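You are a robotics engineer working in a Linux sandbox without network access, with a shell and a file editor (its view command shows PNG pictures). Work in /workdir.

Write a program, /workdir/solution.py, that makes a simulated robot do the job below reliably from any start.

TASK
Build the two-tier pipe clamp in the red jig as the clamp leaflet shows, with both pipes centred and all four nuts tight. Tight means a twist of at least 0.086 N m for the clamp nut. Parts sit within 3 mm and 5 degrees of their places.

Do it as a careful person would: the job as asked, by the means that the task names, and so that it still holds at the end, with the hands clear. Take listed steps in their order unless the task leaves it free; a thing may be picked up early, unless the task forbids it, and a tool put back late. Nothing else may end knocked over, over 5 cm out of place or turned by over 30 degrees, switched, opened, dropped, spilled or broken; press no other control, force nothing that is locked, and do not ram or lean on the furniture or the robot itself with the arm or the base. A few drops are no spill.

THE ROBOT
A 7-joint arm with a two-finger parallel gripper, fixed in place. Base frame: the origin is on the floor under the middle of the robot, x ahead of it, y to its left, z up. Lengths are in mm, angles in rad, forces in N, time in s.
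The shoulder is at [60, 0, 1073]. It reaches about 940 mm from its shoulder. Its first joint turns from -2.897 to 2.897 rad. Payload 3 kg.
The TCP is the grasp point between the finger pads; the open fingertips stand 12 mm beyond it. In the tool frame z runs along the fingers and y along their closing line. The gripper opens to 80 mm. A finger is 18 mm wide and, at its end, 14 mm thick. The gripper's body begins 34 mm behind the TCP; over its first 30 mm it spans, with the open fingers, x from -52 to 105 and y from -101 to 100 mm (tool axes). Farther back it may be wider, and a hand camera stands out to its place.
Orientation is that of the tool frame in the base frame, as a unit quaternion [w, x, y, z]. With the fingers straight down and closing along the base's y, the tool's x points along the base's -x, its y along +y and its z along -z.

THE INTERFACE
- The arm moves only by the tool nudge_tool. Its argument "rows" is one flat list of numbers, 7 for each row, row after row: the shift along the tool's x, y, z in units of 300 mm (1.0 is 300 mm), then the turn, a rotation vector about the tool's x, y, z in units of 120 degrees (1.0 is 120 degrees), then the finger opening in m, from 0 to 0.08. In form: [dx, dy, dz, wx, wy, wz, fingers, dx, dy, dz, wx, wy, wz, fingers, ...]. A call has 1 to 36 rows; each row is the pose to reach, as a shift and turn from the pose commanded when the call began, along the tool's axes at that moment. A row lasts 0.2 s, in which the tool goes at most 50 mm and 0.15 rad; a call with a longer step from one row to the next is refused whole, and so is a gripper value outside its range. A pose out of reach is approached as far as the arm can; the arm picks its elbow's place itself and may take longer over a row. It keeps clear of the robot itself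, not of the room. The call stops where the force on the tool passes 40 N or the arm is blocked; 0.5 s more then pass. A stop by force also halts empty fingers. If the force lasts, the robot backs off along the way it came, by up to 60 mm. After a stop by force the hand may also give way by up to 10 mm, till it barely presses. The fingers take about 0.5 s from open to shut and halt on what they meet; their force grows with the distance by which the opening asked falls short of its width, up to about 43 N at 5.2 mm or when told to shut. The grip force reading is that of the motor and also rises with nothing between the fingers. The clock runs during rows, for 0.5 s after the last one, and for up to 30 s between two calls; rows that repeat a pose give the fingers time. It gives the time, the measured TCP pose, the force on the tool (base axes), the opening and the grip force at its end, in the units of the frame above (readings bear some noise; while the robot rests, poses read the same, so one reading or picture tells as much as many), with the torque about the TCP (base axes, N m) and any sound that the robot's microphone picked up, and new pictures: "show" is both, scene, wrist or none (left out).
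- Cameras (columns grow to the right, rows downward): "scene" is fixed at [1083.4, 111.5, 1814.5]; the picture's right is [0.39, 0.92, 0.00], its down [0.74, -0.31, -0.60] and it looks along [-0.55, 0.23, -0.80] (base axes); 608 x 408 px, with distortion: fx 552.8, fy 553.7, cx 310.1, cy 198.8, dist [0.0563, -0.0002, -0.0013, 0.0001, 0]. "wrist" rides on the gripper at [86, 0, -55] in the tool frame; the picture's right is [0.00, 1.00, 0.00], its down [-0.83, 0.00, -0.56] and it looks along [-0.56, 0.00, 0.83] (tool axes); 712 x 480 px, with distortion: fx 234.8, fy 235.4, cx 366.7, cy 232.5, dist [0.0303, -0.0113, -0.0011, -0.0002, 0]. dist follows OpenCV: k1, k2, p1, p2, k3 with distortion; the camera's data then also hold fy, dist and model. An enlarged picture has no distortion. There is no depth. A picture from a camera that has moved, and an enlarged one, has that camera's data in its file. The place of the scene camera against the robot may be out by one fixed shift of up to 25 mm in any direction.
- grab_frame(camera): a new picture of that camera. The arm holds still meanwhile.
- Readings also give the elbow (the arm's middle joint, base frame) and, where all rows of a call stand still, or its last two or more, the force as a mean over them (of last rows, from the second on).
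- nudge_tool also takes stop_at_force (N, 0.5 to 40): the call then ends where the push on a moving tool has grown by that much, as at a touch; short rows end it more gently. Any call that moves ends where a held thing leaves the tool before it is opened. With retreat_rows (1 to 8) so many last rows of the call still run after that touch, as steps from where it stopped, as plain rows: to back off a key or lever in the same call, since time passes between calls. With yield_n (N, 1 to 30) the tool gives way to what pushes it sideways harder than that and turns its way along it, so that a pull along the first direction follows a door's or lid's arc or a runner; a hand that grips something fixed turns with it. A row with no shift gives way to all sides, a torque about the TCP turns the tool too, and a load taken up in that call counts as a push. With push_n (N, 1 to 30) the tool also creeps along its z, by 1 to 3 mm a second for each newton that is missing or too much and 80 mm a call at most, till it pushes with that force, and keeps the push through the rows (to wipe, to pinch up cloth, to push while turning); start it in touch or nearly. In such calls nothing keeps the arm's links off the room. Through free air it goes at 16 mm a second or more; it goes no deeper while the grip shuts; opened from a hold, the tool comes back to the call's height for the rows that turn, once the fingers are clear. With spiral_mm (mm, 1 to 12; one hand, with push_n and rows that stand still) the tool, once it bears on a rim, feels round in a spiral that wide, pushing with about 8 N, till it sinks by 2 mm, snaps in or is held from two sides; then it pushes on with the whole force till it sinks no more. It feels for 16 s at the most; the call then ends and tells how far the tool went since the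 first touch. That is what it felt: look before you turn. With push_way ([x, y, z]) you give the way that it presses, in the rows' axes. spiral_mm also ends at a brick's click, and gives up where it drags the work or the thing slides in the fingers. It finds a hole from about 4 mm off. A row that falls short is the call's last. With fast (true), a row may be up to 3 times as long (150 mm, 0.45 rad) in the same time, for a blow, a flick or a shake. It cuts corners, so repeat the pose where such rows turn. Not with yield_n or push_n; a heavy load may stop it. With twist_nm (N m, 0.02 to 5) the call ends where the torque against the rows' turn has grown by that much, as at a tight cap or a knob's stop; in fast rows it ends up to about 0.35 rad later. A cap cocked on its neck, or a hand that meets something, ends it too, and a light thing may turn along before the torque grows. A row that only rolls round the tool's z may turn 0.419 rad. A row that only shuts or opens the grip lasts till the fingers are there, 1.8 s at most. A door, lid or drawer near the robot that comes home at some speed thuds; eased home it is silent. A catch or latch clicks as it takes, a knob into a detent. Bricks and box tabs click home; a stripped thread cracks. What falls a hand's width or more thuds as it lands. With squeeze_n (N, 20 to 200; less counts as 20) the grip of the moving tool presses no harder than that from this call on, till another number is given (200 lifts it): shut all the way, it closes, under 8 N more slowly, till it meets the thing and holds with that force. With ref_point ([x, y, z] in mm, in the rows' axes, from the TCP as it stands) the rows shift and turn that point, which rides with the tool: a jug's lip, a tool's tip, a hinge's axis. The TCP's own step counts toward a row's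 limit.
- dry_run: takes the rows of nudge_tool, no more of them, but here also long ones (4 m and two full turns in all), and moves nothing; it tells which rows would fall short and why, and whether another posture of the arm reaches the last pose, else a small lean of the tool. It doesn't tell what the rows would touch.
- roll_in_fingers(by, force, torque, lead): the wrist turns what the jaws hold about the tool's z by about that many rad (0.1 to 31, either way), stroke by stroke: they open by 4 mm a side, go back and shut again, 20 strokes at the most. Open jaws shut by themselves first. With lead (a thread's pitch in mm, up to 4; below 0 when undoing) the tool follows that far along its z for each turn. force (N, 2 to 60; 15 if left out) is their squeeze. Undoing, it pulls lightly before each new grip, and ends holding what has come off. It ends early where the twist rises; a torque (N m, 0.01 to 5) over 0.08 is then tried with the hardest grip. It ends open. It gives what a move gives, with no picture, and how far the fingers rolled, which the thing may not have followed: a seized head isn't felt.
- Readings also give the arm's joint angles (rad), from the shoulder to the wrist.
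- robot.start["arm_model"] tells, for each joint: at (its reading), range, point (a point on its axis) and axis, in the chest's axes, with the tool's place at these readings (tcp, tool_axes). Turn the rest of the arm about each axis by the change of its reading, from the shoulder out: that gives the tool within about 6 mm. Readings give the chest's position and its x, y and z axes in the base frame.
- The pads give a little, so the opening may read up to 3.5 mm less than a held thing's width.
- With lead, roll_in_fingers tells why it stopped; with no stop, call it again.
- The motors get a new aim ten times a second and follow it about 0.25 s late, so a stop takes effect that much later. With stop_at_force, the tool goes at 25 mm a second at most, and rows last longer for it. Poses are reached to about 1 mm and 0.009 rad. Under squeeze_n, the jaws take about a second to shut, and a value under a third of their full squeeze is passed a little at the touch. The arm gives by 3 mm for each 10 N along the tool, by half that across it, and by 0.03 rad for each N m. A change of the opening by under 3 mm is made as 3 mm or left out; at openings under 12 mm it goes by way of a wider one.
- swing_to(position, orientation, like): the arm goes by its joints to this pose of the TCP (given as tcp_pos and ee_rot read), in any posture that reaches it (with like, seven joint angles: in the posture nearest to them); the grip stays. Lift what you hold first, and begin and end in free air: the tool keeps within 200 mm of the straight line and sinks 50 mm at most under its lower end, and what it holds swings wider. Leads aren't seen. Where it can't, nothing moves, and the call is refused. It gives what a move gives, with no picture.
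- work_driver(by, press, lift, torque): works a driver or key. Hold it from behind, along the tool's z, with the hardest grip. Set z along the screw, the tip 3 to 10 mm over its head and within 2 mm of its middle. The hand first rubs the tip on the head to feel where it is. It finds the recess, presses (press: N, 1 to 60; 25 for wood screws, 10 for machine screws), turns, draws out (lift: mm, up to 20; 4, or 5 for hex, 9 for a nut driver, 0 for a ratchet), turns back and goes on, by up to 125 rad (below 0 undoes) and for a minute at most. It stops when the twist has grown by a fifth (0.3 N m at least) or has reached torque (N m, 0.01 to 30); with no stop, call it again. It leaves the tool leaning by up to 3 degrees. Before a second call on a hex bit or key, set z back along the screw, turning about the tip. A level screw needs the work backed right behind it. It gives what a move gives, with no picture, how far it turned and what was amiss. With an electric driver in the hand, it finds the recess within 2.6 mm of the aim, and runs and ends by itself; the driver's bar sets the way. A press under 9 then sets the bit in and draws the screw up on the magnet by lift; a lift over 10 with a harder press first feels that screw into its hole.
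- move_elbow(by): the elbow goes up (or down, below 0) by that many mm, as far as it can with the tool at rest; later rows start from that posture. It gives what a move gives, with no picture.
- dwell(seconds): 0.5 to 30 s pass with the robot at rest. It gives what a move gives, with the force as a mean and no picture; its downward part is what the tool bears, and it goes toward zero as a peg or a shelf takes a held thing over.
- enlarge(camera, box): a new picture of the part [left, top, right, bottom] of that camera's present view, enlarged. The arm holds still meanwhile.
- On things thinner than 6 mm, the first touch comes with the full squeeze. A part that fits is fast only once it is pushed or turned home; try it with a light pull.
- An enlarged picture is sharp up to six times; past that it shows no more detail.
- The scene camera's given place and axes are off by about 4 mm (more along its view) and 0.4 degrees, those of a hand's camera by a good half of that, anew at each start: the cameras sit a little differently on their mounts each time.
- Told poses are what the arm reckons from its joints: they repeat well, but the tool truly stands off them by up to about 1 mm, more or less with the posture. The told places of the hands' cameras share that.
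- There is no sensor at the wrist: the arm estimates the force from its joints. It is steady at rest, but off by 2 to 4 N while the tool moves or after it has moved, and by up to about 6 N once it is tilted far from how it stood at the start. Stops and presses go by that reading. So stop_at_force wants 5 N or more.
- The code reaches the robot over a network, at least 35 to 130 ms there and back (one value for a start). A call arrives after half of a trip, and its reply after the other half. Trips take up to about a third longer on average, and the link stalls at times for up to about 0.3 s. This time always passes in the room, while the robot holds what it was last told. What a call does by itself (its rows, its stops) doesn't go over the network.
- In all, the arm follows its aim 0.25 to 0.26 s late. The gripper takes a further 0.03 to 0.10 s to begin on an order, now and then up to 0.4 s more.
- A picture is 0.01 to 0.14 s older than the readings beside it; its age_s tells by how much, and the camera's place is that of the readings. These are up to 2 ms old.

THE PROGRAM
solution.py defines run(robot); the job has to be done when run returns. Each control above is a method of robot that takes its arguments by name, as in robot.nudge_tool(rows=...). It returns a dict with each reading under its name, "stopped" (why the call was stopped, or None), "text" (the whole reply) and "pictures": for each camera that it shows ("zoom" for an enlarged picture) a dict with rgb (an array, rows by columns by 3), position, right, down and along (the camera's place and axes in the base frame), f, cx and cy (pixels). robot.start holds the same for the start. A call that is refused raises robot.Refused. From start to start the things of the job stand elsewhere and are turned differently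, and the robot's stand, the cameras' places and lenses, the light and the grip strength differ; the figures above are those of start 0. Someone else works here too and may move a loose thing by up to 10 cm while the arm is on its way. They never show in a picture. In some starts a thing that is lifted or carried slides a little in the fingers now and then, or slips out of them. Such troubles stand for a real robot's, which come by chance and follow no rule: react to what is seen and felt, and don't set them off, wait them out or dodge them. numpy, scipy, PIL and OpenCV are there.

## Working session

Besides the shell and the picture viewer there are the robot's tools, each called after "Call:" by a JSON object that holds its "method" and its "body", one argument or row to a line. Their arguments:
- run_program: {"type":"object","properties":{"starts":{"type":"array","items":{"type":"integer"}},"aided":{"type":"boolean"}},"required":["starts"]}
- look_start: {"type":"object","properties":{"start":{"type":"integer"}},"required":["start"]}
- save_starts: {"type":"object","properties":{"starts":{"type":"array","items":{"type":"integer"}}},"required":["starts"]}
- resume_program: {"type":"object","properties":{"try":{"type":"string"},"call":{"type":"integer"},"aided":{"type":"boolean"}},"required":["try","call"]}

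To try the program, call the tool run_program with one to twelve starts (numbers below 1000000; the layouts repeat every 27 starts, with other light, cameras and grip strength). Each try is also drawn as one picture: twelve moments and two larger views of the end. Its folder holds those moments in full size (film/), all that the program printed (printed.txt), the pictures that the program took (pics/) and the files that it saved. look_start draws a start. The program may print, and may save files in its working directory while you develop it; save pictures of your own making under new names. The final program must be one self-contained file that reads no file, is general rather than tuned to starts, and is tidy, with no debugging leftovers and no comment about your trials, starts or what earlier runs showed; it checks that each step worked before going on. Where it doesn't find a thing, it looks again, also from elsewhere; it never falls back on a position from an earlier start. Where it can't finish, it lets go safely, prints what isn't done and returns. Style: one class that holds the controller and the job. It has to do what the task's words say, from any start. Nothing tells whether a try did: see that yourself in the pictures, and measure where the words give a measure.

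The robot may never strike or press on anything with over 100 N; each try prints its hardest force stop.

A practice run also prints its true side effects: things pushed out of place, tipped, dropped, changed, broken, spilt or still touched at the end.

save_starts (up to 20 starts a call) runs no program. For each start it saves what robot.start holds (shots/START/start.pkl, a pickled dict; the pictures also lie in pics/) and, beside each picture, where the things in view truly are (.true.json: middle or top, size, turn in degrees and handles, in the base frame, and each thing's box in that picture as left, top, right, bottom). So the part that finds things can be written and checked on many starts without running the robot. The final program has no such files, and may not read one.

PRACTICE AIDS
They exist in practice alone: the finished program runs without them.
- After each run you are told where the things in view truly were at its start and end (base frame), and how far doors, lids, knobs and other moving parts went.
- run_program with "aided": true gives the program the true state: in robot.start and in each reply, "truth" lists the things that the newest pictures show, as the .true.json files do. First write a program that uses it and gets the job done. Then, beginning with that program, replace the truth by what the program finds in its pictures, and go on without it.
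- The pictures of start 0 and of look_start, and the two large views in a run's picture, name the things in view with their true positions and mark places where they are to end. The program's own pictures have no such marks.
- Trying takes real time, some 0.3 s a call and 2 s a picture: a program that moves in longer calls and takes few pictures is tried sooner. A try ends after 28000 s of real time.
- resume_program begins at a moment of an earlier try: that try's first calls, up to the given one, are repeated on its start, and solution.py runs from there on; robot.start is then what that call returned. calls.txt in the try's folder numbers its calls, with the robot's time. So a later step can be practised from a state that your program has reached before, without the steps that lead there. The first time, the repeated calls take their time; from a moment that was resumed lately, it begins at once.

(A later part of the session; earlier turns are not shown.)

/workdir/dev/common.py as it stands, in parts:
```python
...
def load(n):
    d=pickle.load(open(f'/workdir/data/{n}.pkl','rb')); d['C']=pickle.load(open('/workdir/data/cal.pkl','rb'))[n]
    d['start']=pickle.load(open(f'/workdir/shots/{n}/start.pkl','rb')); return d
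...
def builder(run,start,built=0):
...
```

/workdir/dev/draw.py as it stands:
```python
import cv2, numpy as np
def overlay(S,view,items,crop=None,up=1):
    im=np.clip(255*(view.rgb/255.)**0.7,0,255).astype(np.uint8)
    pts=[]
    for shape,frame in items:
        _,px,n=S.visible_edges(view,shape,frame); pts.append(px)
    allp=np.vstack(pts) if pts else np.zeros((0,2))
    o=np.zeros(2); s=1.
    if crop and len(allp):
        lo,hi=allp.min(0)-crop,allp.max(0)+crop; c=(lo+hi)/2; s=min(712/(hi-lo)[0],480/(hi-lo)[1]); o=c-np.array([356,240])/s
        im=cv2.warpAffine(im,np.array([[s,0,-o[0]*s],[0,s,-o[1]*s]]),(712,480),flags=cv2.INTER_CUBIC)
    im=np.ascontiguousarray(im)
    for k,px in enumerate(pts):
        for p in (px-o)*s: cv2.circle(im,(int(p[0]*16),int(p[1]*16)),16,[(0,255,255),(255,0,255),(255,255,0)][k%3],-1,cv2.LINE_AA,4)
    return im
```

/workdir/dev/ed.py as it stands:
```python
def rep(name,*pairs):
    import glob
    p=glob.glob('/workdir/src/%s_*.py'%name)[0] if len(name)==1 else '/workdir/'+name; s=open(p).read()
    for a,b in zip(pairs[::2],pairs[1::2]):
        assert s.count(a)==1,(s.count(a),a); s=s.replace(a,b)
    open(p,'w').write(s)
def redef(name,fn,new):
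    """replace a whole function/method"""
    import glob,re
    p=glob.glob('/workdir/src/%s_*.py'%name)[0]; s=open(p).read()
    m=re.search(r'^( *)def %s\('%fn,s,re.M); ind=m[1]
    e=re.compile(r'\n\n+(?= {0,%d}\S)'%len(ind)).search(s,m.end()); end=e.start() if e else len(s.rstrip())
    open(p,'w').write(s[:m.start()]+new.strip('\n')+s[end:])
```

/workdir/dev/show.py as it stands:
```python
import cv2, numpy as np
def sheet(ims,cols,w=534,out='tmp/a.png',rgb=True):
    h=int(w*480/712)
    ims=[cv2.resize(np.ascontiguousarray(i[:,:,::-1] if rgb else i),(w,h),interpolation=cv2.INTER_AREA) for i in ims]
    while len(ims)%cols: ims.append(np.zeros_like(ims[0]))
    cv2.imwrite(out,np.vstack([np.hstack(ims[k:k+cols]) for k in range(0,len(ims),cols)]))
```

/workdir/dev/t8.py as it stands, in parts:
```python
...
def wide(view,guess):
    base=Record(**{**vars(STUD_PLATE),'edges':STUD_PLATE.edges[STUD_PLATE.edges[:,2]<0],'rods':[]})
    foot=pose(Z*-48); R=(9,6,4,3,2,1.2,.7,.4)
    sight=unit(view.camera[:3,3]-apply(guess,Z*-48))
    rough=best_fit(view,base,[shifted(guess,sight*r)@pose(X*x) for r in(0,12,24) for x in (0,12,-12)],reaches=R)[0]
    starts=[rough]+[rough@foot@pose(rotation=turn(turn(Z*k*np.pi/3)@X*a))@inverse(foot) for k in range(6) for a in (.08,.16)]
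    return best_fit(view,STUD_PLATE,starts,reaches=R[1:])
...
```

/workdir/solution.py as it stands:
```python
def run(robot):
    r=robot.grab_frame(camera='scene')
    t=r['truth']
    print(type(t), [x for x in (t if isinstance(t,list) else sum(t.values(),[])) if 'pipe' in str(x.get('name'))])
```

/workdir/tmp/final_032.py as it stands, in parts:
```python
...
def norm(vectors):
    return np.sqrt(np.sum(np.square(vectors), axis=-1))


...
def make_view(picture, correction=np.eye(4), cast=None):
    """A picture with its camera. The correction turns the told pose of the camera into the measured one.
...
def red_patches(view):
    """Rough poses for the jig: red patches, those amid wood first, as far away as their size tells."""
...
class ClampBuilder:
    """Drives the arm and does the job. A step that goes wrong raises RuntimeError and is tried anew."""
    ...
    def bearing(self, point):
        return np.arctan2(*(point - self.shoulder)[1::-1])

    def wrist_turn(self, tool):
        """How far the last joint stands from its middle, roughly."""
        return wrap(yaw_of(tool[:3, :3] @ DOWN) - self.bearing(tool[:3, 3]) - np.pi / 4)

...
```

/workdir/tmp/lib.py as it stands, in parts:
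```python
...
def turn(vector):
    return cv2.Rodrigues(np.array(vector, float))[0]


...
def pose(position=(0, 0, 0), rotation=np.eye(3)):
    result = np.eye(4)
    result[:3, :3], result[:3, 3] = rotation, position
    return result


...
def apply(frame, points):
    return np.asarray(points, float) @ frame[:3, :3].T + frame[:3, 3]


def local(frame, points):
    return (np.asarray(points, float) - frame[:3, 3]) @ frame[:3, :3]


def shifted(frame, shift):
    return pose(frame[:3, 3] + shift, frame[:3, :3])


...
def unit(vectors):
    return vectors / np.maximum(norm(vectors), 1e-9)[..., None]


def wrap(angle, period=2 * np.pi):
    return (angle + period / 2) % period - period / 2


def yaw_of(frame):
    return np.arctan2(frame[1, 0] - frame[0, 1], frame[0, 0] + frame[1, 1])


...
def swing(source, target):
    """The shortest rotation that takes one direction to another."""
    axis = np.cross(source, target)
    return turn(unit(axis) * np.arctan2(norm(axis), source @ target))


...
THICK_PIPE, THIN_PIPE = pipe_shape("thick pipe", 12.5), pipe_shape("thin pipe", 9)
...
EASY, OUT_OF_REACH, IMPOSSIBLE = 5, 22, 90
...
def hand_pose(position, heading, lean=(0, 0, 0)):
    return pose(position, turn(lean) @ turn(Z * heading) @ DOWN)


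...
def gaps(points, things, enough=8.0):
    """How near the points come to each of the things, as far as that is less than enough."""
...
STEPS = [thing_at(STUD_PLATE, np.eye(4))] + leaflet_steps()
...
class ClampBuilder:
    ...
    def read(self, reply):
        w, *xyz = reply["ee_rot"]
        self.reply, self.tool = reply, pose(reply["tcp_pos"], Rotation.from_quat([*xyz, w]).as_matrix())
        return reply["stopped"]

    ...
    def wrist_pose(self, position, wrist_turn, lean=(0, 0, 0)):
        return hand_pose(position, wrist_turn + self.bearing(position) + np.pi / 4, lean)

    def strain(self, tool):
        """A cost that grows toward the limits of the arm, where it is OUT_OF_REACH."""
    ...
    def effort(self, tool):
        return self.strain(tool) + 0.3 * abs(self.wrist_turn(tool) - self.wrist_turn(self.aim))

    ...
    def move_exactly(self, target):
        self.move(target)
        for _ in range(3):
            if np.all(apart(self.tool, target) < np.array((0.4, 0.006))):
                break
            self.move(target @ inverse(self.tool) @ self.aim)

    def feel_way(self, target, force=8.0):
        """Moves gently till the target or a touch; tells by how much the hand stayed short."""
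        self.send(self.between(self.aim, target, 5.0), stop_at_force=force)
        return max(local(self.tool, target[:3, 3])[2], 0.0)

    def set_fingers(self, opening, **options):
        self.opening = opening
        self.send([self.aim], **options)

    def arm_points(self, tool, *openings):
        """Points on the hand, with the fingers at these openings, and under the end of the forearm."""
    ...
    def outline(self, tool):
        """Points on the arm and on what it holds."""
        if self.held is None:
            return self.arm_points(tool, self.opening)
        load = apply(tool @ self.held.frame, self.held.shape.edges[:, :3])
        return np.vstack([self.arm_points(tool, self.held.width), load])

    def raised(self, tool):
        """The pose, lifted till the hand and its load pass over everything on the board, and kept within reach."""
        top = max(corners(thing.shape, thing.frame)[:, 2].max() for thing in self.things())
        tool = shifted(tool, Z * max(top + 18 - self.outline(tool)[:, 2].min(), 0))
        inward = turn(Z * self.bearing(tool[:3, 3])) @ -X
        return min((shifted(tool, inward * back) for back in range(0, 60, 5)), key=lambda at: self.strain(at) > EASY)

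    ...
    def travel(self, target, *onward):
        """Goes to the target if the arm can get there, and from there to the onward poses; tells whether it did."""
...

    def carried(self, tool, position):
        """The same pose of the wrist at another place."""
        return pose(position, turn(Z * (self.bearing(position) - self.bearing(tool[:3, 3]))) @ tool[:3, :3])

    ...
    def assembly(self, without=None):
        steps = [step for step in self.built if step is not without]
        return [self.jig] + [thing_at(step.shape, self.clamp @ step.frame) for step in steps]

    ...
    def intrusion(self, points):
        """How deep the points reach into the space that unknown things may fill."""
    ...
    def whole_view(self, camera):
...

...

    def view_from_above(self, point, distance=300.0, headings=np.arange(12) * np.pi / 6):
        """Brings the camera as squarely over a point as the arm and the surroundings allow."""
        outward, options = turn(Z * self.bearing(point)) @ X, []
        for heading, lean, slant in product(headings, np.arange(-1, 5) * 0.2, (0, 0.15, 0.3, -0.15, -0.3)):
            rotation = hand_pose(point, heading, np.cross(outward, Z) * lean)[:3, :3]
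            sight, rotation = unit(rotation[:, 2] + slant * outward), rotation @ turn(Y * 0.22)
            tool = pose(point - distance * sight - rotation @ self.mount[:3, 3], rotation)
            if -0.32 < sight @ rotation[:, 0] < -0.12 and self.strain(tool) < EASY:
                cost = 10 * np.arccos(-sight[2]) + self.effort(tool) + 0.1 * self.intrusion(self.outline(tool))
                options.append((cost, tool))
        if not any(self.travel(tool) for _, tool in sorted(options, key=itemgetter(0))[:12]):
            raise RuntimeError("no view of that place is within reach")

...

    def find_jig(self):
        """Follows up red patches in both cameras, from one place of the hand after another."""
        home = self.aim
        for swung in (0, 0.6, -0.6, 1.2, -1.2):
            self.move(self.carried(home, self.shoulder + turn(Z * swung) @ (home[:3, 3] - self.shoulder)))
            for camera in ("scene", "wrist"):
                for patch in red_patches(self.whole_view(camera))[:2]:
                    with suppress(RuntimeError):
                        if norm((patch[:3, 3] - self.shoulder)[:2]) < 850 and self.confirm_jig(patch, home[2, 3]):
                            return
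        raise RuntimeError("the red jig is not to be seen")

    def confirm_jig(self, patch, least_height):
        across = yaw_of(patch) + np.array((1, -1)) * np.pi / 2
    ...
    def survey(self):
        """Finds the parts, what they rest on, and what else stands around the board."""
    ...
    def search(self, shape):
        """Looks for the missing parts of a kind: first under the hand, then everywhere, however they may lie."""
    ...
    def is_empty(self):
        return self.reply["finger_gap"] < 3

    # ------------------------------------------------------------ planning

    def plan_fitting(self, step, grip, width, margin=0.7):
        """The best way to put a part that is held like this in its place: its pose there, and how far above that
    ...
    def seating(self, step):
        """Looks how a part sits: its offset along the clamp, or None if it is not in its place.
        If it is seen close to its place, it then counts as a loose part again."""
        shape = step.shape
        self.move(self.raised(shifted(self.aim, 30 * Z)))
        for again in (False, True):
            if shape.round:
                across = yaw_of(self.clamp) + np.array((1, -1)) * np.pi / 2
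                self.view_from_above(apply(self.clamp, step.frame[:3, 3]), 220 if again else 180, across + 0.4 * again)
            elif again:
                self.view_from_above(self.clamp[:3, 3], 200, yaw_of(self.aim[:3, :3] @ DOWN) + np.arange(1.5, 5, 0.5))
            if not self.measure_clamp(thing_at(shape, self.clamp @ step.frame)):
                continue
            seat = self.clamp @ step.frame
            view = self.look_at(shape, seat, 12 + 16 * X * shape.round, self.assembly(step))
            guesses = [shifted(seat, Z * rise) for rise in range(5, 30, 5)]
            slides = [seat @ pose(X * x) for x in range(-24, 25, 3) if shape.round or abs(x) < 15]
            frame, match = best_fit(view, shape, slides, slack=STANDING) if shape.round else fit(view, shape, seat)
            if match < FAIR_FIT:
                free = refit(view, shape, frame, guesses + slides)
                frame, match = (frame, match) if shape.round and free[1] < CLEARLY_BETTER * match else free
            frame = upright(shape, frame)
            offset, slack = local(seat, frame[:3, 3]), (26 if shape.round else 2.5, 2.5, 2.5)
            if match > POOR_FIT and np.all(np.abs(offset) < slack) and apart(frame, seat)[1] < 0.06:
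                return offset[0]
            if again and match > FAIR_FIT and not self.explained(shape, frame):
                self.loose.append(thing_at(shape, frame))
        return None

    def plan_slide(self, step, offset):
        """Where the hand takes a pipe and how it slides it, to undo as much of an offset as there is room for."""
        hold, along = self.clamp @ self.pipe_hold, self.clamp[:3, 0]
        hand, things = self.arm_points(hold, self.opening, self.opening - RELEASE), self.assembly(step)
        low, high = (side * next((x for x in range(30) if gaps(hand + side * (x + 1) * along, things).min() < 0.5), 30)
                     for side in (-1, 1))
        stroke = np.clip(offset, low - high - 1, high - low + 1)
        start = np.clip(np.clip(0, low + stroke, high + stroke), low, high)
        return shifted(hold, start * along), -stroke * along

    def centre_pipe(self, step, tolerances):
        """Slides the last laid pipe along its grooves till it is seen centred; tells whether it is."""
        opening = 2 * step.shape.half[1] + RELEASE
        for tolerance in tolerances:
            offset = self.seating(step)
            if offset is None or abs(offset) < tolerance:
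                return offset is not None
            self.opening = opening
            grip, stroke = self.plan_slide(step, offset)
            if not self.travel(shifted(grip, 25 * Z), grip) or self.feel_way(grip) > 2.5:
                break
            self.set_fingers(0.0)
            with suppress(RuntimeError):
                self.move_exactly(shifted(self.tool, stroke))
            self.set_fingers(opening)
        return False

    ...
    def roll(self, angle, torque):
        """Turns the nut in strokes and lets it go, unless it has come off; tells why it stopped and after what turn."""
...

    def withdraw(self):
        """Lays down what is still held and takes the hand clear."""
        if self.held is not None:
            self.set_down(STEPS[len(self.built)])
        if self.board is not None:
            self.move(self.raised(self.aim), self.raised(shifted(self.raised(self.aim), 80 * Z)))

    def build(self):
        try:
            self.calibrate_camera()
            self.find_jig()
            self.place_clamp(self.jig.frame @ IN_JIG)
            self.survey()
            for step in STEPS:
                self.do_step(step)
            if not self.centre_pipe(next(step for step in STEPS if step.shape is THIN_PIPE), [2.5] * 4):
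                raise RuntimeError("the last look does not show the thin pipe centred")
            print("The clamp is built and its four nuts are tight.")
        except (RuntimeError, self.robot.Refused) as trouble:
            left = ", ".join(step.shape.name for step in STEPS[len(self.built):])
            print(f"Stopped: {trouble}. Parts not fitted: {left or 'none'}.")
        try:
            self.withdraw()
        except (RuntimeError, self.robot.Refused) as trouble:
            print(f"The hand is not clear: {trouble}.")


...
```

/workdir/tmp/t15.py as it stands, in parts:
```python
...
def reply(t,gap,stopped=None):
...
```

Call:
{"method": "resume_program", "body": {
  "try": "032_start160",
  "call": 481,
  "aided": true
}}

```text
start 160: the program ran to its end; ended at 451 s after 1 calls; force stops 0; side effects: wp nut2 is still touched; picture: runs/036_start160/film.png
truly, at the start (base frame, mm): red clamp jig middle [263.0, 610.0, 760.0], turned 6.0 degrees; stud plate middle [252.0, 719.0, 807.0], turned 6.0 degrees; green half shell middle [139.0, 487.0, 759.0], turned 6.0 degrees; green half shell middle [-33.0, 713.0, 759.0], turned -88.0 degrees; thick steel pipe middle [274.0, 495.0, 761.0], turned -85.0 degrees; green half shell middle [20.0, 475.0, 759.0], turned 6.0 degrees; green half shell middle [129.0, 591.0, 759.0], turned 6.0 degrees; gold spacer plate middle [408.0, 514.0, 759.0], turned 6.0 degrees; gold spacer plate middle [468.0, 520.0, 759.0], turned 6.0 degrees; black half shell middle [69.0, 585.0, 757.0], turned 6.0 degrees; black half shell middle [-16.0, 635.0, 757.0], turned -65.0 degrees; thin steel pipe middle [441.0, 738.0, 758.0], turned 96.0 degrees; black half shell middle [118.0, 696.0, 757.0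], turned 6.0 degrees; black half shell middle [59.0, 690.0, 757.0], turned 6.0 degrees; silver cover plate middle [398.0, 613.0, 760.0], turned 6.0 degrees; silver cover plate middle [458.0, 619.0, 760.0], turned 6.0 degrees
truly, at the end (base frame, mm): red clamp jig middle [263.0, 610.0, 760.0], turned 6.0 degrees; stud plate middle [263.0, 610.0, 815.0], turned 6.0 degrees; green half shell middle [312.0, 616.0, 782.0], turned 7.0 degrees; green half shell middle [213.0, 604.0, 782.0], turned -173.0 degrees; thick steel pipe middle [262.0, 610.0, 792.0], turned -83.0 degrees; green half shell middle [213.0, 605.0, 802.0], turned 7.0 degrees; green half shell middle [312.0, 616.0, 802.0], turned 7.0 degrees; gold spacer plate middle [312.0, 614.0, 814.0], turned 6.0 degrees; gold spacer plate middle [214.0, 605.0, 814.0], turned 6.0 degrees; black half shell middle [312.0, 615.0, 824.0], turned 6.0 degrees; black half shell middle [213.0, 605.0, 824.0], turned 6.0 degrees; thin steel pipe middle [263.0, 610.0, 832.0], turned -84.0 degrees; black half shell middle [312.0, 615.0, 840.0], turned 6.0 degrees; black half shell middle [212.0, 605.0, 840.0], turned 6.0 degrees; silver cover plate middle [312.0, 614.0, 851.0], turned 6.0 degrees; silver cover plate middle [212.0, 604.0, 851.0], turned 6.0 degrees
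<class 'list'> [{'name': 'thick steel pipe', 'centre': [262.0, 610.0, 792.0], 'size': [25.0, 25.0, 170.0], 'yaw': -83.0, 'tilt': 90, 'foot_top_z': [779.0, 804.0]}, {'name': 'thin steel pipe', 'centre': [263.0, 610.0, 832.0], 'size': [18.0, 18.0, 170.0], 'yaw': -84.0, 'tilt': 90, 'foot_top_z': [822.0, 841.0]}]
```

Call:
{"method": "save_starts", "body": {
  "starts": [300,301,302,303,304,305,306,307,308,309,310,311,312,313,314,315,316,317,318,319]
}}

```text
shots/300: start.pkl, pics/000_scene.true.json, pics/000_wrist.true.json
shots/301: start.pkl, pics/000_scene.true.json, pics/000_wrist.true.json
shots/302: start.pkl, pics/000_scene.true.json, pics/000_wrist.true.json
shots/303: start.pkl, pics/000_scene.true.json, pics/000_wrist.true.json
shots/304: start.pkl, pics/000_scene.true.json, pics/000_wrist.true.json
shots/305: start.pkl, pics/000_scene.true.json, pics/000_wrist.true.json
shots/306: start.pkl, pics/000_scene.true.json, pics/000_wrist.true.json
shots/307: start.pkl, pics/000_scene.true.json, pics/000_wrist.true.json
shots/308: start.pkl, pics/000_scene.true.json, pics/000_wrist.true.json
shots/309: start.pkl, pics/000_scene.true.json, pics/000_wrist.true.json
shots/310: start.pkl, pics/000_scene.true.json, pics/000_wrist.true.json
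shots/311: start.pkl, pics/000_scene.true.json, pics/000_wrist.true.json
shots/312: start.pkl, pics/000_scene.true.json, pics/000_wrist.true.json
shots/313: start.pkl, pics/000_scene.true.json, pics/000_wrist.true.json
shots/314: start.pkl, pics/000_scene.true.json, pics/000_wrist.true.json
shots/315: start.pkl, pics/000_scene.true.json, pics/000_wrist.true.json
shots/316: start.pkl, pics/000_scene.true.json, pics/000_wrist.true.json
shots/317: start.pkl, pics/000_scene.true.json, pics/000_wrist.true.json
shots/318: start.pkl, pics/000_scene.true.json, pics/000_wrist.true.json
shots/319: start.pkl, pics/000_scene.true.json, pics/000_wrist.true.json
```

Call:
{"method": "save_starts", "body": {
  "starts": [320,321,322,323,324,325,326,327,328,329,330,331,332,333,334,335,336,337,338,339]
}}

```text
shots/320: start.pkl, pics/000_scene.true.json, pics/000_wrist.true.json
shots/321: start.pkl, pics/000_scene.true.json, pics/000_wrist.true.json
shots/322: start.pkl, pics/000_scene.true.json, pics/000_wrist.true.json
shots/323: start.pkl, pics/000_scene.true.json, pics/000_wrist.true.json
shots/324: start.pkl, pics/000_scene.true.json, pics/000_wrist.true.json
shots/325: start.pkl, pics/000_scene.true.json, pics/000_wrist.true.json
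shots/326: start.pkl, pics/000_scene.true.json, pics/000_wrist.true.json
shots/327: start.pkl, pics/000_scene.true.json, pics/000_wrist.true.json
shots/328: start.pkl, pics/000_scene.true.json, pics/000_wrist.true.json
shots/329: start.pkl, pics/000_scene.true.json, pics/000_wrist.true.json
shots/330: start.pkl, pics/000_scene.true.json, pics/000_wrist.true.json
shots/331: start.pkl, pics/000_scene.true.json, pics/000_wrist.true.json
shots/332: start.pkl, pics/000_scene.true.json, pics/000_wrist.true.json
shots/333: start.pkl, pics/000_scene.true.json, pics/000_wrist.true.json
shots/334: start.pkl, pics/000_scene.true.json, pics/000_wrist.true.json
shots/335: start.pkl, pics/000_scene.true.json, pics/000_wrist.true.json
shots/336: start.pkl, pics/000_scene.true.json, pics/000_wrist.true.json
shots/337: start.pkl, pics/000_scene.true.json, pics/000_wrist.true.json
shots/338: start.pkl, pics/000_scene.true.json, pics/000_wrist.true.json
shots/339: start.pkl, pics/000_scene.true.json, pics/000_wrist.true.json
```

Call:
{"method": "save_starts", "body": {
  "starts": [340,341,342,343,344,345,346,347,348,349,350,351,352,353,354,355,356,357,358,359]
}}

```text
shots/340: start.pkl, pics/000_scene.true.json, pics/000_wrist.true.json
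shots/341: start.pkl, pics/000_scene.true.json, pics/000_wrist.true.json
shots/342: start.pkl, pics/000_scene.true.json, pics/000_wrist.true.json
shots/343: start.pkl, pics/000_scene.true.json, pics/000_wrist.true.json
shots/344: start.pkl, pics/000_scene.true.json, pics/000_wrist.true.json
shots/345: start.pkl, pics/000_scene.true.json, pics/000_wrist.true.json
shots/346: start.pkl, pics/000_scene.true.json, pics/000_wrist.true.json
shots/347: start.pkl, pics/000_scene.true.json, pics/000_wrist.true.json
shots/348: start.pkl, pics/000_scene.true.json, pics/000_wrist.true.json
shots/349: start.pkl, pics/000_scene.true.json, pics/000_wrist.true.json
shots/350: start.pkl, pics/000_scene.true.json, pics/000_wrist.true.json
shots/351: start.pkl, pics/000_scene.true.json, pics/000_wrist.true.json
shots/352: start.pkl, pics/000_scene.true.json, pics/000_wrist.true.json
shots/353: start.pkl, pics/000_scene.true.json, pics/000_wrist.true.json
shots/354: start.pkl, pics/000_scene.true.json, pics/000_wrist.true.json
shots/355: start.pkl, pics/000_scene.true.json, pics/000_wrist.true.json
shots/356: start.pkl, pics/000_scene.true.json, pics/000_wrist.true.json
shots/357: start.pkl, pics/000_scene.true.json, pics/000_wrist.true.json
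shots/358: start.pkl, pics/000_scene.true.json, pics/000_wrist.true.json
shots/359: start.pkl, pics/000_scene.true.json, pics/000_wrist.true.json
```

Call:
{"method": "save_starts", "body": {
  "starts": [360,361,362,363,364,365,366,367,368,369,370,371,372,373,374,375,376,377,378,379]
}}

```text
shots/360: start.pkl, pics/000_scene.true.json, pics/000_wrist.true.json
shots/361: start.pkl, pics/000_scene.true.json, pics/000_wrist.true.json
shots/362: start.pkl, pics/000_scene.true.json, pics/000_wrist.true.json
shots/363: start.pkl, pics/000_scene.true.json, pics/000_wrist.true.json
shots/364: start.pkl, pics/000_scene.true.json, pics/000_wrist.true.json
shots/365: start.pkl, pics/000_scene.true.json, pics/000_wrist.true.json
shots/366: start.pkl, pics/000_scene.true.json, pics/000_wrist.true.json
shots/367: start.pkl, pics/000_scene.true.json, pics/000_wrist.true.json
shots/368: start.pkl, pics/000_scene.true.json, pics/000_wrist.true.json
shots/369: start.pkl, pics/000_scene.true.json, pics/000_wrist.true.json
shots/370: start.pkl, pics/000_scene.true.json, pics/000_wrist.true.json
shots/371: start.pkl, pics/000_scene.true.json, pics/000_wrist.true.json
shots/372: start.pkl, pics/000_scene.true.json, pics/000_wrist.true.json
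shots/373: start.pkl, pics/000_scene.true.json, pics/000_wrist.true.json
shots/374: start.pkl, pics/000_scene.true.json, pics/000_wrist.true.json
shots/375: start.pkl, pics/000_scene.true.json, pics/000_wrist.true.json
shots/376: start.pkl, pics/000_scene.true.json, pics/000_wrist.true.json
shots/377: start.pkl, pics/000_scene.true.json, pics/000_wrist.true.json
shots/378: start.pkl, pics/000_scene.true.json, pics/000_wrist.true.json
shots/379: start.pkl, pics/000_scene.true.json, pics/000_wrist.true.json
```

Call:
{"method": "save_starts", "body": {
  "starts": [380,381,382,383,384,385,386,387,388,389,390,391,392,393,394,395,396,397,398,399]
}}

```text
shots/380: start.pkl, pics/000_scene.true.json, pics/000_wrist.true.json
shots/381: start.pkl, pics/000_scene.true.json, pics/000_wrist.true.json
shots/382: start.pkl, pics/000_scene.true.json, pics/000_wrist.true.json
shots/383: start.pkl, pics/000_scene.true.json, pics/000_wrist.true.json
shots/384: start.pkl, pics/000_scene.true.json, pics/000_wrist.true.json
shots/385: start.pkl, pics/000_scene.true.json, pics/000_wrist.true.json
shots/386: start.pkl, pics/000_scene.true.json, pics/000_wrist.true.json
shots/387: start.pkl, pics/000_scene.true.json, pics/000_wrist.true.json
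shots/388: start.pkl, pics/000_scene.true.json, pics/000_wrist.true.json
shots/389: start.pkl, pics/000_scene.true.json, pics/000_wrist.true.json
shots/390: start.pkl, pics/000_scene.true.json, pics/000_wrist.true.json
shots/391: start.pkl, pics/000_scene.true.json, pics/000_wrist.true.json
shots/392: start.pkl, pics/000_scene.true.json, pics/000_wrist.true.json
shots/393: start.pkl, pics/000_scene.true.json, pics/000_wrist.true.json
shots/394: start.pkl, pics/000_scene.true.json, pics/000_wrist.true.json
shots/395: start.pkl, pics/000_scene.true.json, pics/000_wrist.true.json
shots/396: start.pkl, pics/000_scene.true.json, pics/000_wrist.true.json
shots/397: start.pkl, pics/000_scene.true.json, pics/000_wrist.true.json
shots/398: start.pkl, pics/000_scene.true.json, pics/000_wrist.true.json
shots/399: start.pkl, pics/000_scene.true.json, pics/000_wrist.true.json
```

Call:
{"method": "save_starts", "body": {
  "starts": [400,401,402,403,404,405,406,407,408,409,410,411,412,413,414,415,416,417,418,419]
}}

```text
shots/400: start.pkl, pics/000_scene.true.json, pics/000_wrist.true.json
shots/401: start.pkl, pics/000_scene.true.json, pics/000_wrist.true.json
shots/402: start.pkl, pics/000_scene.true.json, pics/000_wrist.true.json
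shots/403: start.pkl, pics/000_scene.true.json, pics/000_wrist.true.json
shots/404: start.pkl, pics/000_scene.true.json, pics/000_wrist.true.json
shots/405: start.pkl, pics/000_scene.true.json, pics/000_wrist.true.json
shots/406: start.pkl, pics/000_scene.true.json, pics/000_wrist.true.json
shots/407: start.pkl, pics/000_scene.true.json, pics/000_wrist.true.json
shots/408: start.pkl, pics/000_scene.true.json, pics/000_wrist.true.json
shots/409: start.pkl, pics/000_scene.true.json, pics/000_wrist.true.json
shots/410: start.pkl, pics/000_scene.true.json, pics/000_wrist.true.json
shots/411: start.pkl, pics/000_scene.true.json, pics/000_wrist.true.json
shots/412: start.pkl, pics/000_scene.true.json, pics/000_wrist.true.json
shots/413: start.pkl, pics/000_scene.true.json, pics/000_wrist.true.json
shots/414: start.pkl, pics/000_scene.true.json, pics/000_wrist.true.json
shots/415: start.pkl, pics/000_scene.true.json, pics/000_wrist.true.json
shots/416: start.pkl, pics/000_scene.true.json, pics/000_wrist.true.json
shots/417: start.pkl, pics/000_scene.true.json, pics/000_wrist.true.json
shots/418: start.pkl, pics/000_scene.true.json, pics/000_wrist.true.json
shots/419: start.pkl, pics/000_scene.true.json, pics/000_wrist.true.json
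```

Call:
{"method": "save_starts", "body": {
  "starts": [420,421,422,423,424,425,426,427,428,429,430,431,432,433,434,435,436,437,438,439]
}}

```text
shots/420: start.pkl, pics/000_scene.true.json, pics/000_wrist.true.json
shots/421: start.pkl, pics/000_scene.true.json, pics/000_wrist.true.json
shots/422: start.pkl, pics/000_scene.true.json, pics/000_wrist.true.json
shots/423: start.pkl, pics/000_scene.true.json, pics/000_wrist.true.json
shots/424: start.pkl, pics/000_scene.true.json, pics/000_wrist.true.json
shots/425: start.pkl, pics/000_scene.true.json, pics/000_wrist.true.json
shots/426: start.pkl, pics/000_scene.true.json, pics/000_wrist.true.json
shots/427: start.pkl, pics/000_scene.true.json, pics/000_wrist.true.json
shots/428: start.pkl, pics/000_scene.true.json, pics/000_wrist.true.json
shots/429: start.pkl, pics/000_scene.true.json, pics/000_wrist.true.json
shots/430: start.pkl, pics/000_scene.true.json, pics/000_wrist.true.json
shots/431: start.pkl, pics/000_scene.true.json, pics/000_wrist.true.json
shots/432: start.pkl, pics/000_scene.true.json, pics/000_wrist.true.json
shots/433: start.pkl, pics/000_scene.true.json, pics/000_wrist.true.json
shots/434: start.pkl, pics/000_scene.true.json, pics/000_wrist.true.json
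shots/435: start.pkl, pics/000_scene.true.json, pics/000_wrist.true.json
shots/436: start.pkl, pics/000_scene.true.json, pics/000_wrist.true.json
shots/437: start.pkl, pics/000_scene.true.json, pics/000_wrist.true.json
shots/438: start.pkl, pics/000_scene.true.json, pics/000_wrist.true.json
shots/439: start.pkl, pics/000_scene.true.json, pics/000_wrist.true.json
```

Call:
{"method": "save_starts", "body": {
  "starts": [440,441,442,443,444,445,446,447,448,449,450,451,452,453,454,455,456,457,458,459]
}}

```text
shots/440: start.pkl, pics/000_scene.true.json, pics/000_wrist.true.json
shots/441: start.pkl, pics/000_scene.true.json, pics/000_wrist.true.json
shots/442: start.pkl, pics/000_scene.true.json, pics/000_wrist.true.json
shots/443: start.pkl, pics/000_scene.true.json, pics/000_wrist.true.json
shots/444: start.pkl, pics/000_scene.true.json, pics/000_wrist.true.json
shots/445: start.pkl, pics/000_scene.true.json, pics/000_wrist.true.json
shots/446: start.pkl, pics/000_scene.true.json, pics/000_wrist.true.json
shots/447: start.pkl, pics/000_scene.true.json, pics/000_wrist.true.json
shots/448: start.pkl, pics/000_scene.true.json, pics/000_wrist.true.json
shots/449: start.pkl, pics/000_scene.true.json, pics/000_wrist.true.json
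shots/450: start.pkl, pics/000_scene.true.json, pics/000_wrist.true.json
shots/451: start.pkl, pics/000_scene.true.json, pics/000_wrist.true.json
shots/452: start.pkl, pics/000_scene.true.json, pics/000_wrist.true.json
shots/453: start.pkl, pics/000_scene.true.json, pics/000_wrist.true.json
shots/454: start.pkl, pics/000_scene.true.json, pics/000_wrist.true.json
shots/455: start.pkl, pics/000_scene.true.json, pics/000_wrist.true.json
shots/456: start.pkl, pics/000_scene.true.json, pics/000_wrist.true.json
shots/457: start.pkl, pics/000_scene.true.json, pics/000_wrist.true.json
shots/458: start.pkl, pics/000_scene.true.json, pics/000_wrist.true.json
shots/459: start.pkl, pics/000_scene.true.json, pics/000_wrist.true.json
```

```bash
cd /workdir && cp tmp/final_032.py solution.py; cat > tmp/t25.py <<'EOF'
import sys; sys.path.insert(0,'/workdir/dev')
from common import *
import json
rows=[]
for f in sorted(glob.glob('/workdir/shots/*/start.pkl'),key=lambda f:int(f.split('/')[3])):
    n=int(f.split('/')[3]); s=pickle.load(open(f,'rb')); b=ClampBuilder(Record(start=s))
    t=json.load(open(os.path.dirname(f)+'/pics/000_scene.true.json')); t=t if isinstance(t,list) else next(v for v in t.values() if isinstance(v,list))
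    jig=[x for x in t if 'jig' in x['name']]
    v=make_view(s['pictures']['scene']); P=red_patches(v)[:2]
    e=[norm(p[:3,3]-(jig[0].get('centre') or jig[0].get('middle'))) for p in P] if jig else [-1]
    p=b.tool[:3,3]
    rows.append((n,b.bearing(p),norm((p-b.shoulder)[:2]),p[2],b.wrist_turn(b.tool),s['joint angles'][2],s['joint angles'][6],e[0] if e else 999,min(e,default=999),*b.wide.cast,b.wide.light))
a=np.array(rows); pickle.dump(a,open('/workdir/tmp/screen.pkl','wb'))
print('n bearing r z wt q3 q7 e0 emin cast cast light'); print(np.percentile(a,[0,2,50,98,100],axis=0))
for name,k in(('bearing',-a[:,1]),('neg',a[:,1]),('r',a[:,2]),('q3',-abs(a[:,5])),('patch',-a[:,7])): print(name); print(a[k.argsort()[:10 if name=='bearing' else 4]])
EOF
python3 tmp/t25.py
```

```text
n bearing r z wt q3 q7 e0 emin cast cast light
[[   0.     -0.68  320.75  988.4    -2.87   -0.89   -0.39    2.53    2.53   -0.16   -0.11   69.  ]
 [   4.1     0.04  348.7   991.29   -2.68   -0.22    0.04    6.07    6.07   -0.09   -0.09   93.07]
 [ 356.5     1.05  447.48 1045.05   -1.83    0.01    1.05   38.12   38.12   -0.01   -0.01  119.33]
 [ 454.9     1.9   537.35 1096.47   -0.83    0.98    1.75  101.74  101.74    0.05    0.06  162.83]
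 [ 459.      2.08  552.5  1097.1    -0.11    1.21    1.85  146.58  146.58    0.06    0.08  172.67]]
bearing
[[ 154.      2.08  412.41 1097.1    -2.87    0.93    1.56   17.21   17.21   -0.02   -0.04  168.8 ]
 [ 373.      1.93  392.   1054.7    -2.71    0.18    1.85   39.13   39.13    0.05   -0.05  127.  ]
 [ 424.      1.92  427.03  997.8    -2.71    0.45    1.8    49.31   49.31    0.     -0.02  151.67]
 [ 390.      1.91  519.67 1095.3    -2.69    0.74    1.83   34.26   34.26   -0.02   -0.03  109.  ]
 [ 127.      1.9   501.32 1079.1    -2.68    0.84    1.76   41.95   41.95   -0.14   -0.09  164.67]
 [  22.      1.89  498.53 1043.5    -2.68    1.      1.73   89.2    89.2     0.      0.01  129.33]
 [ 181.      1.88  424.62 1043.5    -2.66    0.42    1.74   45.03   45.03   -0.02   -0.03  124.67]
 [ 454.      1.88  509.29 1015.3    -2.66    0.97    1.81   10.12   10.12   -0.04   -0.06  114.33]
 [   8.      1.86  499.27 1064.8    -2.65    1.03    1.66   31.27   31.27   -0.05   -0.03  146.33]
 [ 333.      1.84  497.77 1088.4    -2.63    0.76    1.71   32.82   32.82   -0.02   -0.06  107.  ]]
neg
[[   1.     -0.68  447.07 1035.1    -0.11   -0.89   -0.39   36.9    36.9     0.01    0.    102.33]
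 [ 352.     -0.45  365.77 1019.3    -0.34   -0.16   -0.37   12.2    12.2    -0.01   -0.01  119.33]
 [ 406.     -0.44  430.15 1065.4    -0.35   -0.34   -0.33   65.72   65.72    0.      0.    112.33]
 [  20.      0.03  442.73 1040.6    -0.82    0.02    0.03   70.11   70.11   -0.01    0.01  116.33]]
r
[[ 159.      0.34  320.75 1078.3    -1.12   -0.55    0.73   30.57   30.57   -0.01    0.01  116.  ]
 [ 379.      0.1   329.23 1049.2    -0.88   -0.12    0.17   59.27   59.27   -0.04   -0.03  108.67]
 [ 437.      0.36  344.16 1013.2    -1.14    0.01    0.36   58.21   58.21   -0.04   -0.03   94.33]
 [  13.      0.16  347.25 1026.2    -0.95    0.02    0.15   23.2    23.2    -0.03   -0.03  121.67]]
q3
[[  15.      1.73  494.7  1054.2    -2.51    1.21    1.39   27.9    27.9    -0.03   -0.04  130.33]
 [   8.      1.86  499.27 1064.8    -2.65    1.03    1.66   31.27   31.27   -0.05   -0.03  146.33]
 [ 324.      1.69  488.17 1078.5    -2.47    1.03    1.41    7.57    7.57   -0.04   -0.04  110.  ]
 [  22.      1.89  498.53 1043.5    -2.68    1.      1.73   89.2    89.2     0.      0.01  129.33]]
patch
[[ 312.      1.1   453.61 1070.7    -1.89    0.01    1.1   146.58  146.58   -0.01   -0.03  158.67]
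 [ 427.      1.    525.13 1053.4    -1.79    0.      1.    117.77  117.77   -0.04   -0.03  152.33]
 [ 302.      1.35  355.42 1000.5    -2.14    0.03    1.34  114.21  114.21   -0.01    0.    113.33]
 [ 309.      0.98  524.09 1040.     -1.76    0.      0.98  107.36  107.36   -0.01    0.    106.67]]
```

```bash
cd /workdir && cat > tmp/e31.py <<'EOF'
import sys; sys.path.insert(0,'/workdir/dev')
from ed import *
rep('f','''    def carried(self, tool, position):
''','''    def swing_round(self, bearing, height):
        """Goes by the joints to an easy posture, with the elbow up and the wrist in the middle of its range."""
        tool = self.wrist_pose(self.shoulder * (1, 1, 0) + turn(Z * bearing) @ (480, 0, height), 0)
        orientation = np.roll(Rotation.from_matrix(tool[:3, :3]).as_quat(), 1)
        with suppress(self.robot.Refused):
            self.read(self.robot.swing_to(position=tool[:3, 3].tolist(), orientation=orientation.tolist(),
                                          like=[bearing, 0, 0, 2.3, 0, 1, -np.pi / 4]))
        self.aim, self.unreachable = self.tool, []

    def carried(self, tool, position):
''')
redef('f','find_jig','''    def find_jig(self):
        """Follows up red patches in both cameras, from one place of the hand after another."""
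        home = self.aim[:3, 3]
        for bearing in None, *sorted((-1.3, -0.65, 0, 0.65, 1.3), key=lambda other: abs(other - self.bearing(home))):
            if bearing is not None:
                self.swing_round(bearing, home[2] + 30)
            for camera in ("scene", "wrist"):
                for patch in red_patches(self.whole_view(camera))[:2]:
                    with suppress(RuntimeError):
                        if norm((patch[:3, 3] - self.shoulder)[:2]) < 850 and self.confirm_jig(patch, home[2]):
                            return
        raise RuntimeError("the red jig is not to be seen")
''')
redef('f','view_from_above','''    def view_from_above(self, point, distance=300.0, headings=np.arange(12) * np.pi / 6, wanted=-Z):
        """Points the camera at a place, as nearly along the wanted line as the arm and the surroundings allow."""
        outward, options = turn(Z * self.bearing(point)) @ X, []
        for heading, lean, slant in product(headings, np.arange(-1, 5) * 0.2, (0, 0.15, 0.3, -0.15, -0.3)):
            rotation = swing(-Z, wanted) @ hand_pose(point, heading, np.cross(outward, Z) * lean)[:3, :3]
            sight, rotation = unit(rotation[:, 2] + slant * outward), rotation @ turn(Y * 0.22)
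            tool = pose(point - distance * sight - rotation @ self.mount[:3, 3], rotation)
            if -0.32 < sight @ rotation[:, 0] < -0.12 and self.strain(tool) < EASY:
                cost = 10 * norm(sight - wanted) + self.effort(tool) + 0.1 * self.intrusion(self.outline(tool))
                options.append((cost, tool))
        if not any(self.travel(tool) for _, tool in sorted(options, key=itemgetter(0))[:12]):
            raise RuntimeError("no view of that place is within reach")

    def view_pipe(self, step, again):
        """Brings the camera over a laid pipe, or aslant to the near side once the finished clamp hides it."""
        middle, across = apply(self.clamp, step.frame[:3, 3]), yaw_of(self.clamp) + np.array((1, -1)) * np.pi / 2
        if self.is_built():
            away = min(across, key=lambda heading: abs(wrap(heading - self.bearing(middle))))
            self.view_from_above(middle, 280, [away], unit(turn(Z * away) @ (1 + 0.25 * again, 0, -1)))
        else:
            self.view_from_above(middle, 220 if again else 180, across + 0.4 * again)
''')
rep('f','''                across = yaw_of(self.clamp) + np.array((1, -1)) * np.pi / 2
                self.view_from_above(apply(self.clamp, step.frame[:3, 3]), 220 if again else 180, across + 0.4 * again)
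''','''                self.view_pipe(step, again)
''','''        return self.reply["finger_gap"] < 3
''','''        return self.reply["finger_gap"] < 3

    def is_built(self):
        return len(self.built) == len(STEPS)
''','''    def plan_slide(self, step, offset):
''','''    def end_hold(self, step, offset):
        """The leaning pose in which the hand takes a pipe by an end, best by the one that stands out."""
        holds = {side: self.clamp @ step.frame @ hand_pose((side * (step.shape.half[0] + max(side * offset, 0)), 0, 2),
                                                           np.arccos(side), Y * side * 0.85) for side in (1, -1)}
        return holds[min(holds, key=lambda side: self.effort(holds[side]) - side * offset / 4)]

    def plan_slide(self, step, offset):
''','''        hold, along = self.clamp @ self.pipe_hold, self.clamp[:3, 0]
''','''        covered = step.shape is THICK_PIPE and self.is_built()
        hold, along = self.end_hold(step, offset) if covered else self.clamp @ self.pipe_hold, self.clamp[:3, 0]
''','''        """Slides the last laid pipe along''','''        """Slides a pipe along''',
'''            if not self.travel(shifted(grip, 25 * Z), grip) or self.feel_way(grip) > 2.5:
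                break
            self.set_fingers(0.0)
            with suppress(RuntimeError):
                self.move_exactly(shifted(self.tool, stroke))
            self.set_fingers(opening)
''','''            if self.travel(self.raised(grip), grip) and self.feel_way(grip) < 2.5:
                self.set_fingers(0.0)
                with suppress(RuntimeError):
                    self.move_exactly(shifted(self.tool, stroke))
                self.set_fingers(opening)
''','''            if not self.centre_pipe(next(step for step in STEPS if step.shape is THIN_PIPE), [2.5] * 4):
                raise RuntimeError("the last look does not show the thin pipe centred")
''','''            self.check_pipes()
''','''    def withdraw(self):
''','''    def check_pipes(self):
        """Centres a pipe again if it has crept along its grooves while the nuts went on."""
        astray = [step.shape.name for step in STEPS
                  if step.shape.round and not self.centre_pipe(step, (1.6, 1.6, 2.0, 2.5, 2.5))]
        if astray:
            raise RuntimeError(f"the last look does not show the {' and the '.join(astray)} centred")

    def withdraw(self):
''')
EOF
python3 tmp/e31.py; awk 'length>120' src/*.py
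cat > tmp/t26.py <<'EOF'
import sys; sys.path.insert(0,'/workdir/dev')
from common import *
import re
seen=set()
for f in sorted(glob.glob('/workdir/runs/0[23]*/survey.pkl'))[::-1]:
    run,start=map(int,re.search(r'(\d+)_start(\d+)',f).groups())
    if start%27 in seen: continue
    seen.add(start%27)
    b=builder(run,start,19); b.loose=[]; b.opening=35; out=[]
    b.aim=b.wrist_pose(b.clamp[:3,3]+Z*100,0)
    def tr(t,*o): out.append(t); return True
    b.travel=tr; s=STEPS[3]; b.view_pipe(s,False); t=out[0]; b.aim=t
    txt='%2d view cam %s strain %.1f wt %.1f intr %.0f |'%(start%27,local(b.clamp@s.frame,(t@b.mount)[:3,3]).round(),b.strain(t),b.wrist_turn(t),b.intrusion(b.outline(t)))
    for off in (3,-3,14,-14):
        g,st=b.plan_slide(s,off); pts=np.vstack([b.arm_points(shifted(g,d+Z*z),35,25) for d in(0*X,st) for z in range(0,90,10)])
        txt+=' %d: x%.0f s%.1f g%.1f i%.0f'%(off,local(b.clamp,g[:3,3])[0],b.strain(g),gaps(pts,[b.board]+b.assembly(s)+b.supports).min(),b.intrusion(pts))
    print(txt)
EOF
python3 tmp/t26.py
```

```text
15 view cam [  -0. -198.  198.] strain 0.0 wt -0.2 intr -0 | 3: x88 s0.0 g3.5 i-0 -3: x-88 s0.0 g3.5 i-0 14: x99 s0.3 g3.5 i-0 -14: x-99 s0.0 g3.5 i-0
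14 view cam [  0. 198. 198.] strain 0.0 wt -0.2 intr -0 | 3: x88 s0.0 g3.5 i-0 -3: x-88 s0.0 g3.5 i-0 14: x99 s0.0 g3.5 i-0 -14: x-99 s0.0 g3.5 i-0
13 view cam [  0. 198. 198.] strain 0.0 wt -1.1 intr -0 | 3: x88 s0.0 g3.5 i-0 -3: x-88 s0.9 g3.5 i-0 14: x99 s0.3 g3.5 i-0 -14: x-99 s0.8 g3.5 i-0
12 view cam [ -0. 198. 198.] strain 0.0 wt -0.5 intr -0 | 3: x88 s0.0 g3.5 i-0 -3: x-88 s0.0 g3.5 i-0 14: x99 s0.0 g3.5 i-0 -14: x-99 s0.0 g3.5 i-0
11 view cam [ -0. 198. 198.] strain 0.0 wt -0.1 intr -0 | 3: x88 s0.0 g3.5 i-0 -3: x-88 s0.0 g3.5 i-0 14: x99 s0.0 g3.5 i-0 -14: x-99 s0.0 g3.5 i-0
10 view cam [  0. 198. 198.] strain 0.0 wt -1.1 intr -0 | 3: x88 s0.0 g3.5 i-0 -3: x-88 s0.7 g3.5 i-0 14: x99 s0.0 g3.5 i-0 -14: x-99 s0.6 g3.5 i-0
 9 view cam [  -0. -198.  198.] strain 0.0 wt -0.3 intr -0 | 3: x88 s0.0 g3.5 i-0 -3: x-88 s0.0 g3.5 i-0 14: x99 s0.0 g3.5 i-0 -14: x-99 s0.0 g3.5 i-0
20 view cam [  0. 198. 198.] strain 0.0 wt -0.0 intr -0 | 3: x88 s0.0 g3.5 i-0 -3: x-88 s0.0 g3.5 i-0 14: x99 s0.0 g3.5 i-0 -14: x-99 s0.0 g3.5 i-0
 8 view cam [ -0. 198. 198.] strain 0.0 wt -0.5 intr -0 | 3: x88 s0.0 g3.5 i-0 -3: x-88 s0.0 g3.5 i-0 14: x99 s0.0 g3.5 i-0 -14: x-99 s0.0 g3.5 i-0
 7 view cam [  -0. -198.  198.] strain 0.0 wt -0.3 intr -0 | 3: x88 s0.0 g3.5 i-0 -3: x-88 s0.0 g3.5 i-0 14: x99 s0.0 g3.5 i-0 -14: x-99 s0.0 g3.5 i-0
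 6 view cam [ -0. 198. 198.] strain 0.0 wt -0.9 intr -0 | 3: x88 s0.0 g3.5 i-0 -3: x-88 s0.2 g3.5 i-0 14: x99 s0.0 g3.5 i-0 -14: x-99 s0.1 g3.5 i-0
 5 view cam [ -0. 198. 198.] strain 0.0 wt -0.3 intr -0 | 3: x88 s0.0 g3.5 i-0 -3: x-88 s0.0 g3.5 i-0 14: x99 s0.0 g3.5 i-0 -14: x-99 s0.0 g3.5 i-0
 4 view cam [  -0. -198.  198.] strain 0.0 wt -0.4 intr -0 | 3: x88 s0.0 g3.5 i-0 -3: x-88 s0.0 g3.5 i-0 14: x99 s0.0 g3.5 i-0 -14: x-99 s0.0 g3.5 i-0
 3 view cam [  -0. -198.  198.] strain 0.0 wt -0.4 intr -0 | 3: x-85 s0.0 g3.5 i-0 -3: x-88 s0.0 g3.5 i-0 14: x-85 s0.0 g3.5 i-0 -14: x-99 s0.0 g3.5 i-0
19 view cam [ -0. 198. 198.] strain 0.0 wt -0.7 intr -0 | 3: x88 s0.0 g3.5 i-0 -3: x-88 s0.0 g3.5 i-0 14: x99 s0.0 g3.5 i-0 -14: x-99 s0.0 g3.5 i-0
18 view cam [ -0. 198. 198.] strain 0.0 wt -0.3 intr -0 | 3: x88 s0.0 g3.5 i-0 -3: x85 s0.0 g3.5 i-0 14: x99 s0.0 g3.5 i-0 -14: x85 s0.0 g3.5 i-0
17 view cam [ -0. 198. 198.] strain 0.0 wt -1.1 intr -0 | 3: x88 s0.0 g3.5 i-0 -3: x-88 s0.7 g3.5 i-0 14: x99 s0.0 g3.5 i-0 -14: x-99 s0.6 g3.5 i-0
 2 view cam [  0. 198. 198.] strain 0.0 wt -0.1 intr -0 | 3: x88 s0.0 g3.5 i-0 -3: x-88 s0.0 g3.5 i-0 14: x99 s0.0 g3.5 i-0 -14: x-99 s0.0 g3.5 i-0
 1 view cam [  0. 198. 198.] strain 0.0 wt -0.1 intr -0 | 3: x88 s0.0 g3.5 i-0 -3: x-88 s0.0 g3.5 i-0 14: x99 s0.0 g3.5 i-0 -14: x-99 s0.0 g3.5 i-0
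 0 view cam [  -0. -198.  198.] strain 0.0 wt -0.1 intr -0 | 3: x88 s0.0 g3.5 i-0 -3: x-88 s0.0 g3.5 i-0 14: x99 s0.0 g3.5 i-0 -14: x-99 s0.0 g3.5 i-0
21 view cam [  0. 198. 198.] strain 0.0 wt -1.3 intr -0 | 3: x88 s0.0 g3.5 i-0 -3: x85 s0.0 g3.5 i-0 14: x99 s0.0 g3.5 i-0 -14: x-99 s1.5 g3.5 i-0
26 view cam [  -0. -198.  198.] strain 0.0 wt -0.4 intr -0 | 3: x88 s0.0 g3.5 i-0 -3: x-88 s0.0 g3.5 i-0 14: x99 s0.0 g3.5 i-0 -14: x-99 s0.0 g3.5 i-0
24 view cam [ -0. 198. 198.] strain 0.0 wt -0.3 intr -0 | 3: x88 s0.0 g3.5 i-0 -3: x-88 s0.0 g3.5 i-0 14: x99 s0.0 g3.5 i-0 -14: x-99 s0.0 g3.5 i-0
23 view cam [ -0. 198. 198.] strain 0.0 wt -0.1 intr -0 | 3: x88 s0.0 g3.5 i-0 -3: x-88 s0.0 g3.5 i-0 14: x99 s0.0 g3.5 i-0 -14: x-99 s0.0 g3.5 i-0
22 view cam [ -0. 198. 198.] strain 0.0 wt -0.4 intr -0 | 3: x88 s0.0 g3.5 i-0 -3: x-88 s0.0 g3.5 i-0 14: x99 s0.0 g3.5 i-0 -14: x-99 s0.0 g3.5 i-0
16 view cam [ -0. 198. 198.] strain 0.0 wt -0.3 intr -0 | 3: x88 s0.0 g3.5 i-0 -3: x-88 s0.0 g3.5 i-0 14: x99 s0.0 g3.5 i-0 -14: x-99 s0.0 g3.5 i-0
25 view cam [  -0. -198.  198.] strain 0.0 wt -0.3 intr -0 | 3: x88 s1.1 g3.5 i-0 -3: x-88 s0.0 g3.5 i-0 14: x99 s4.3 g3.5 i-0 -14: x-99 s0.0 g3.5 i-0
```

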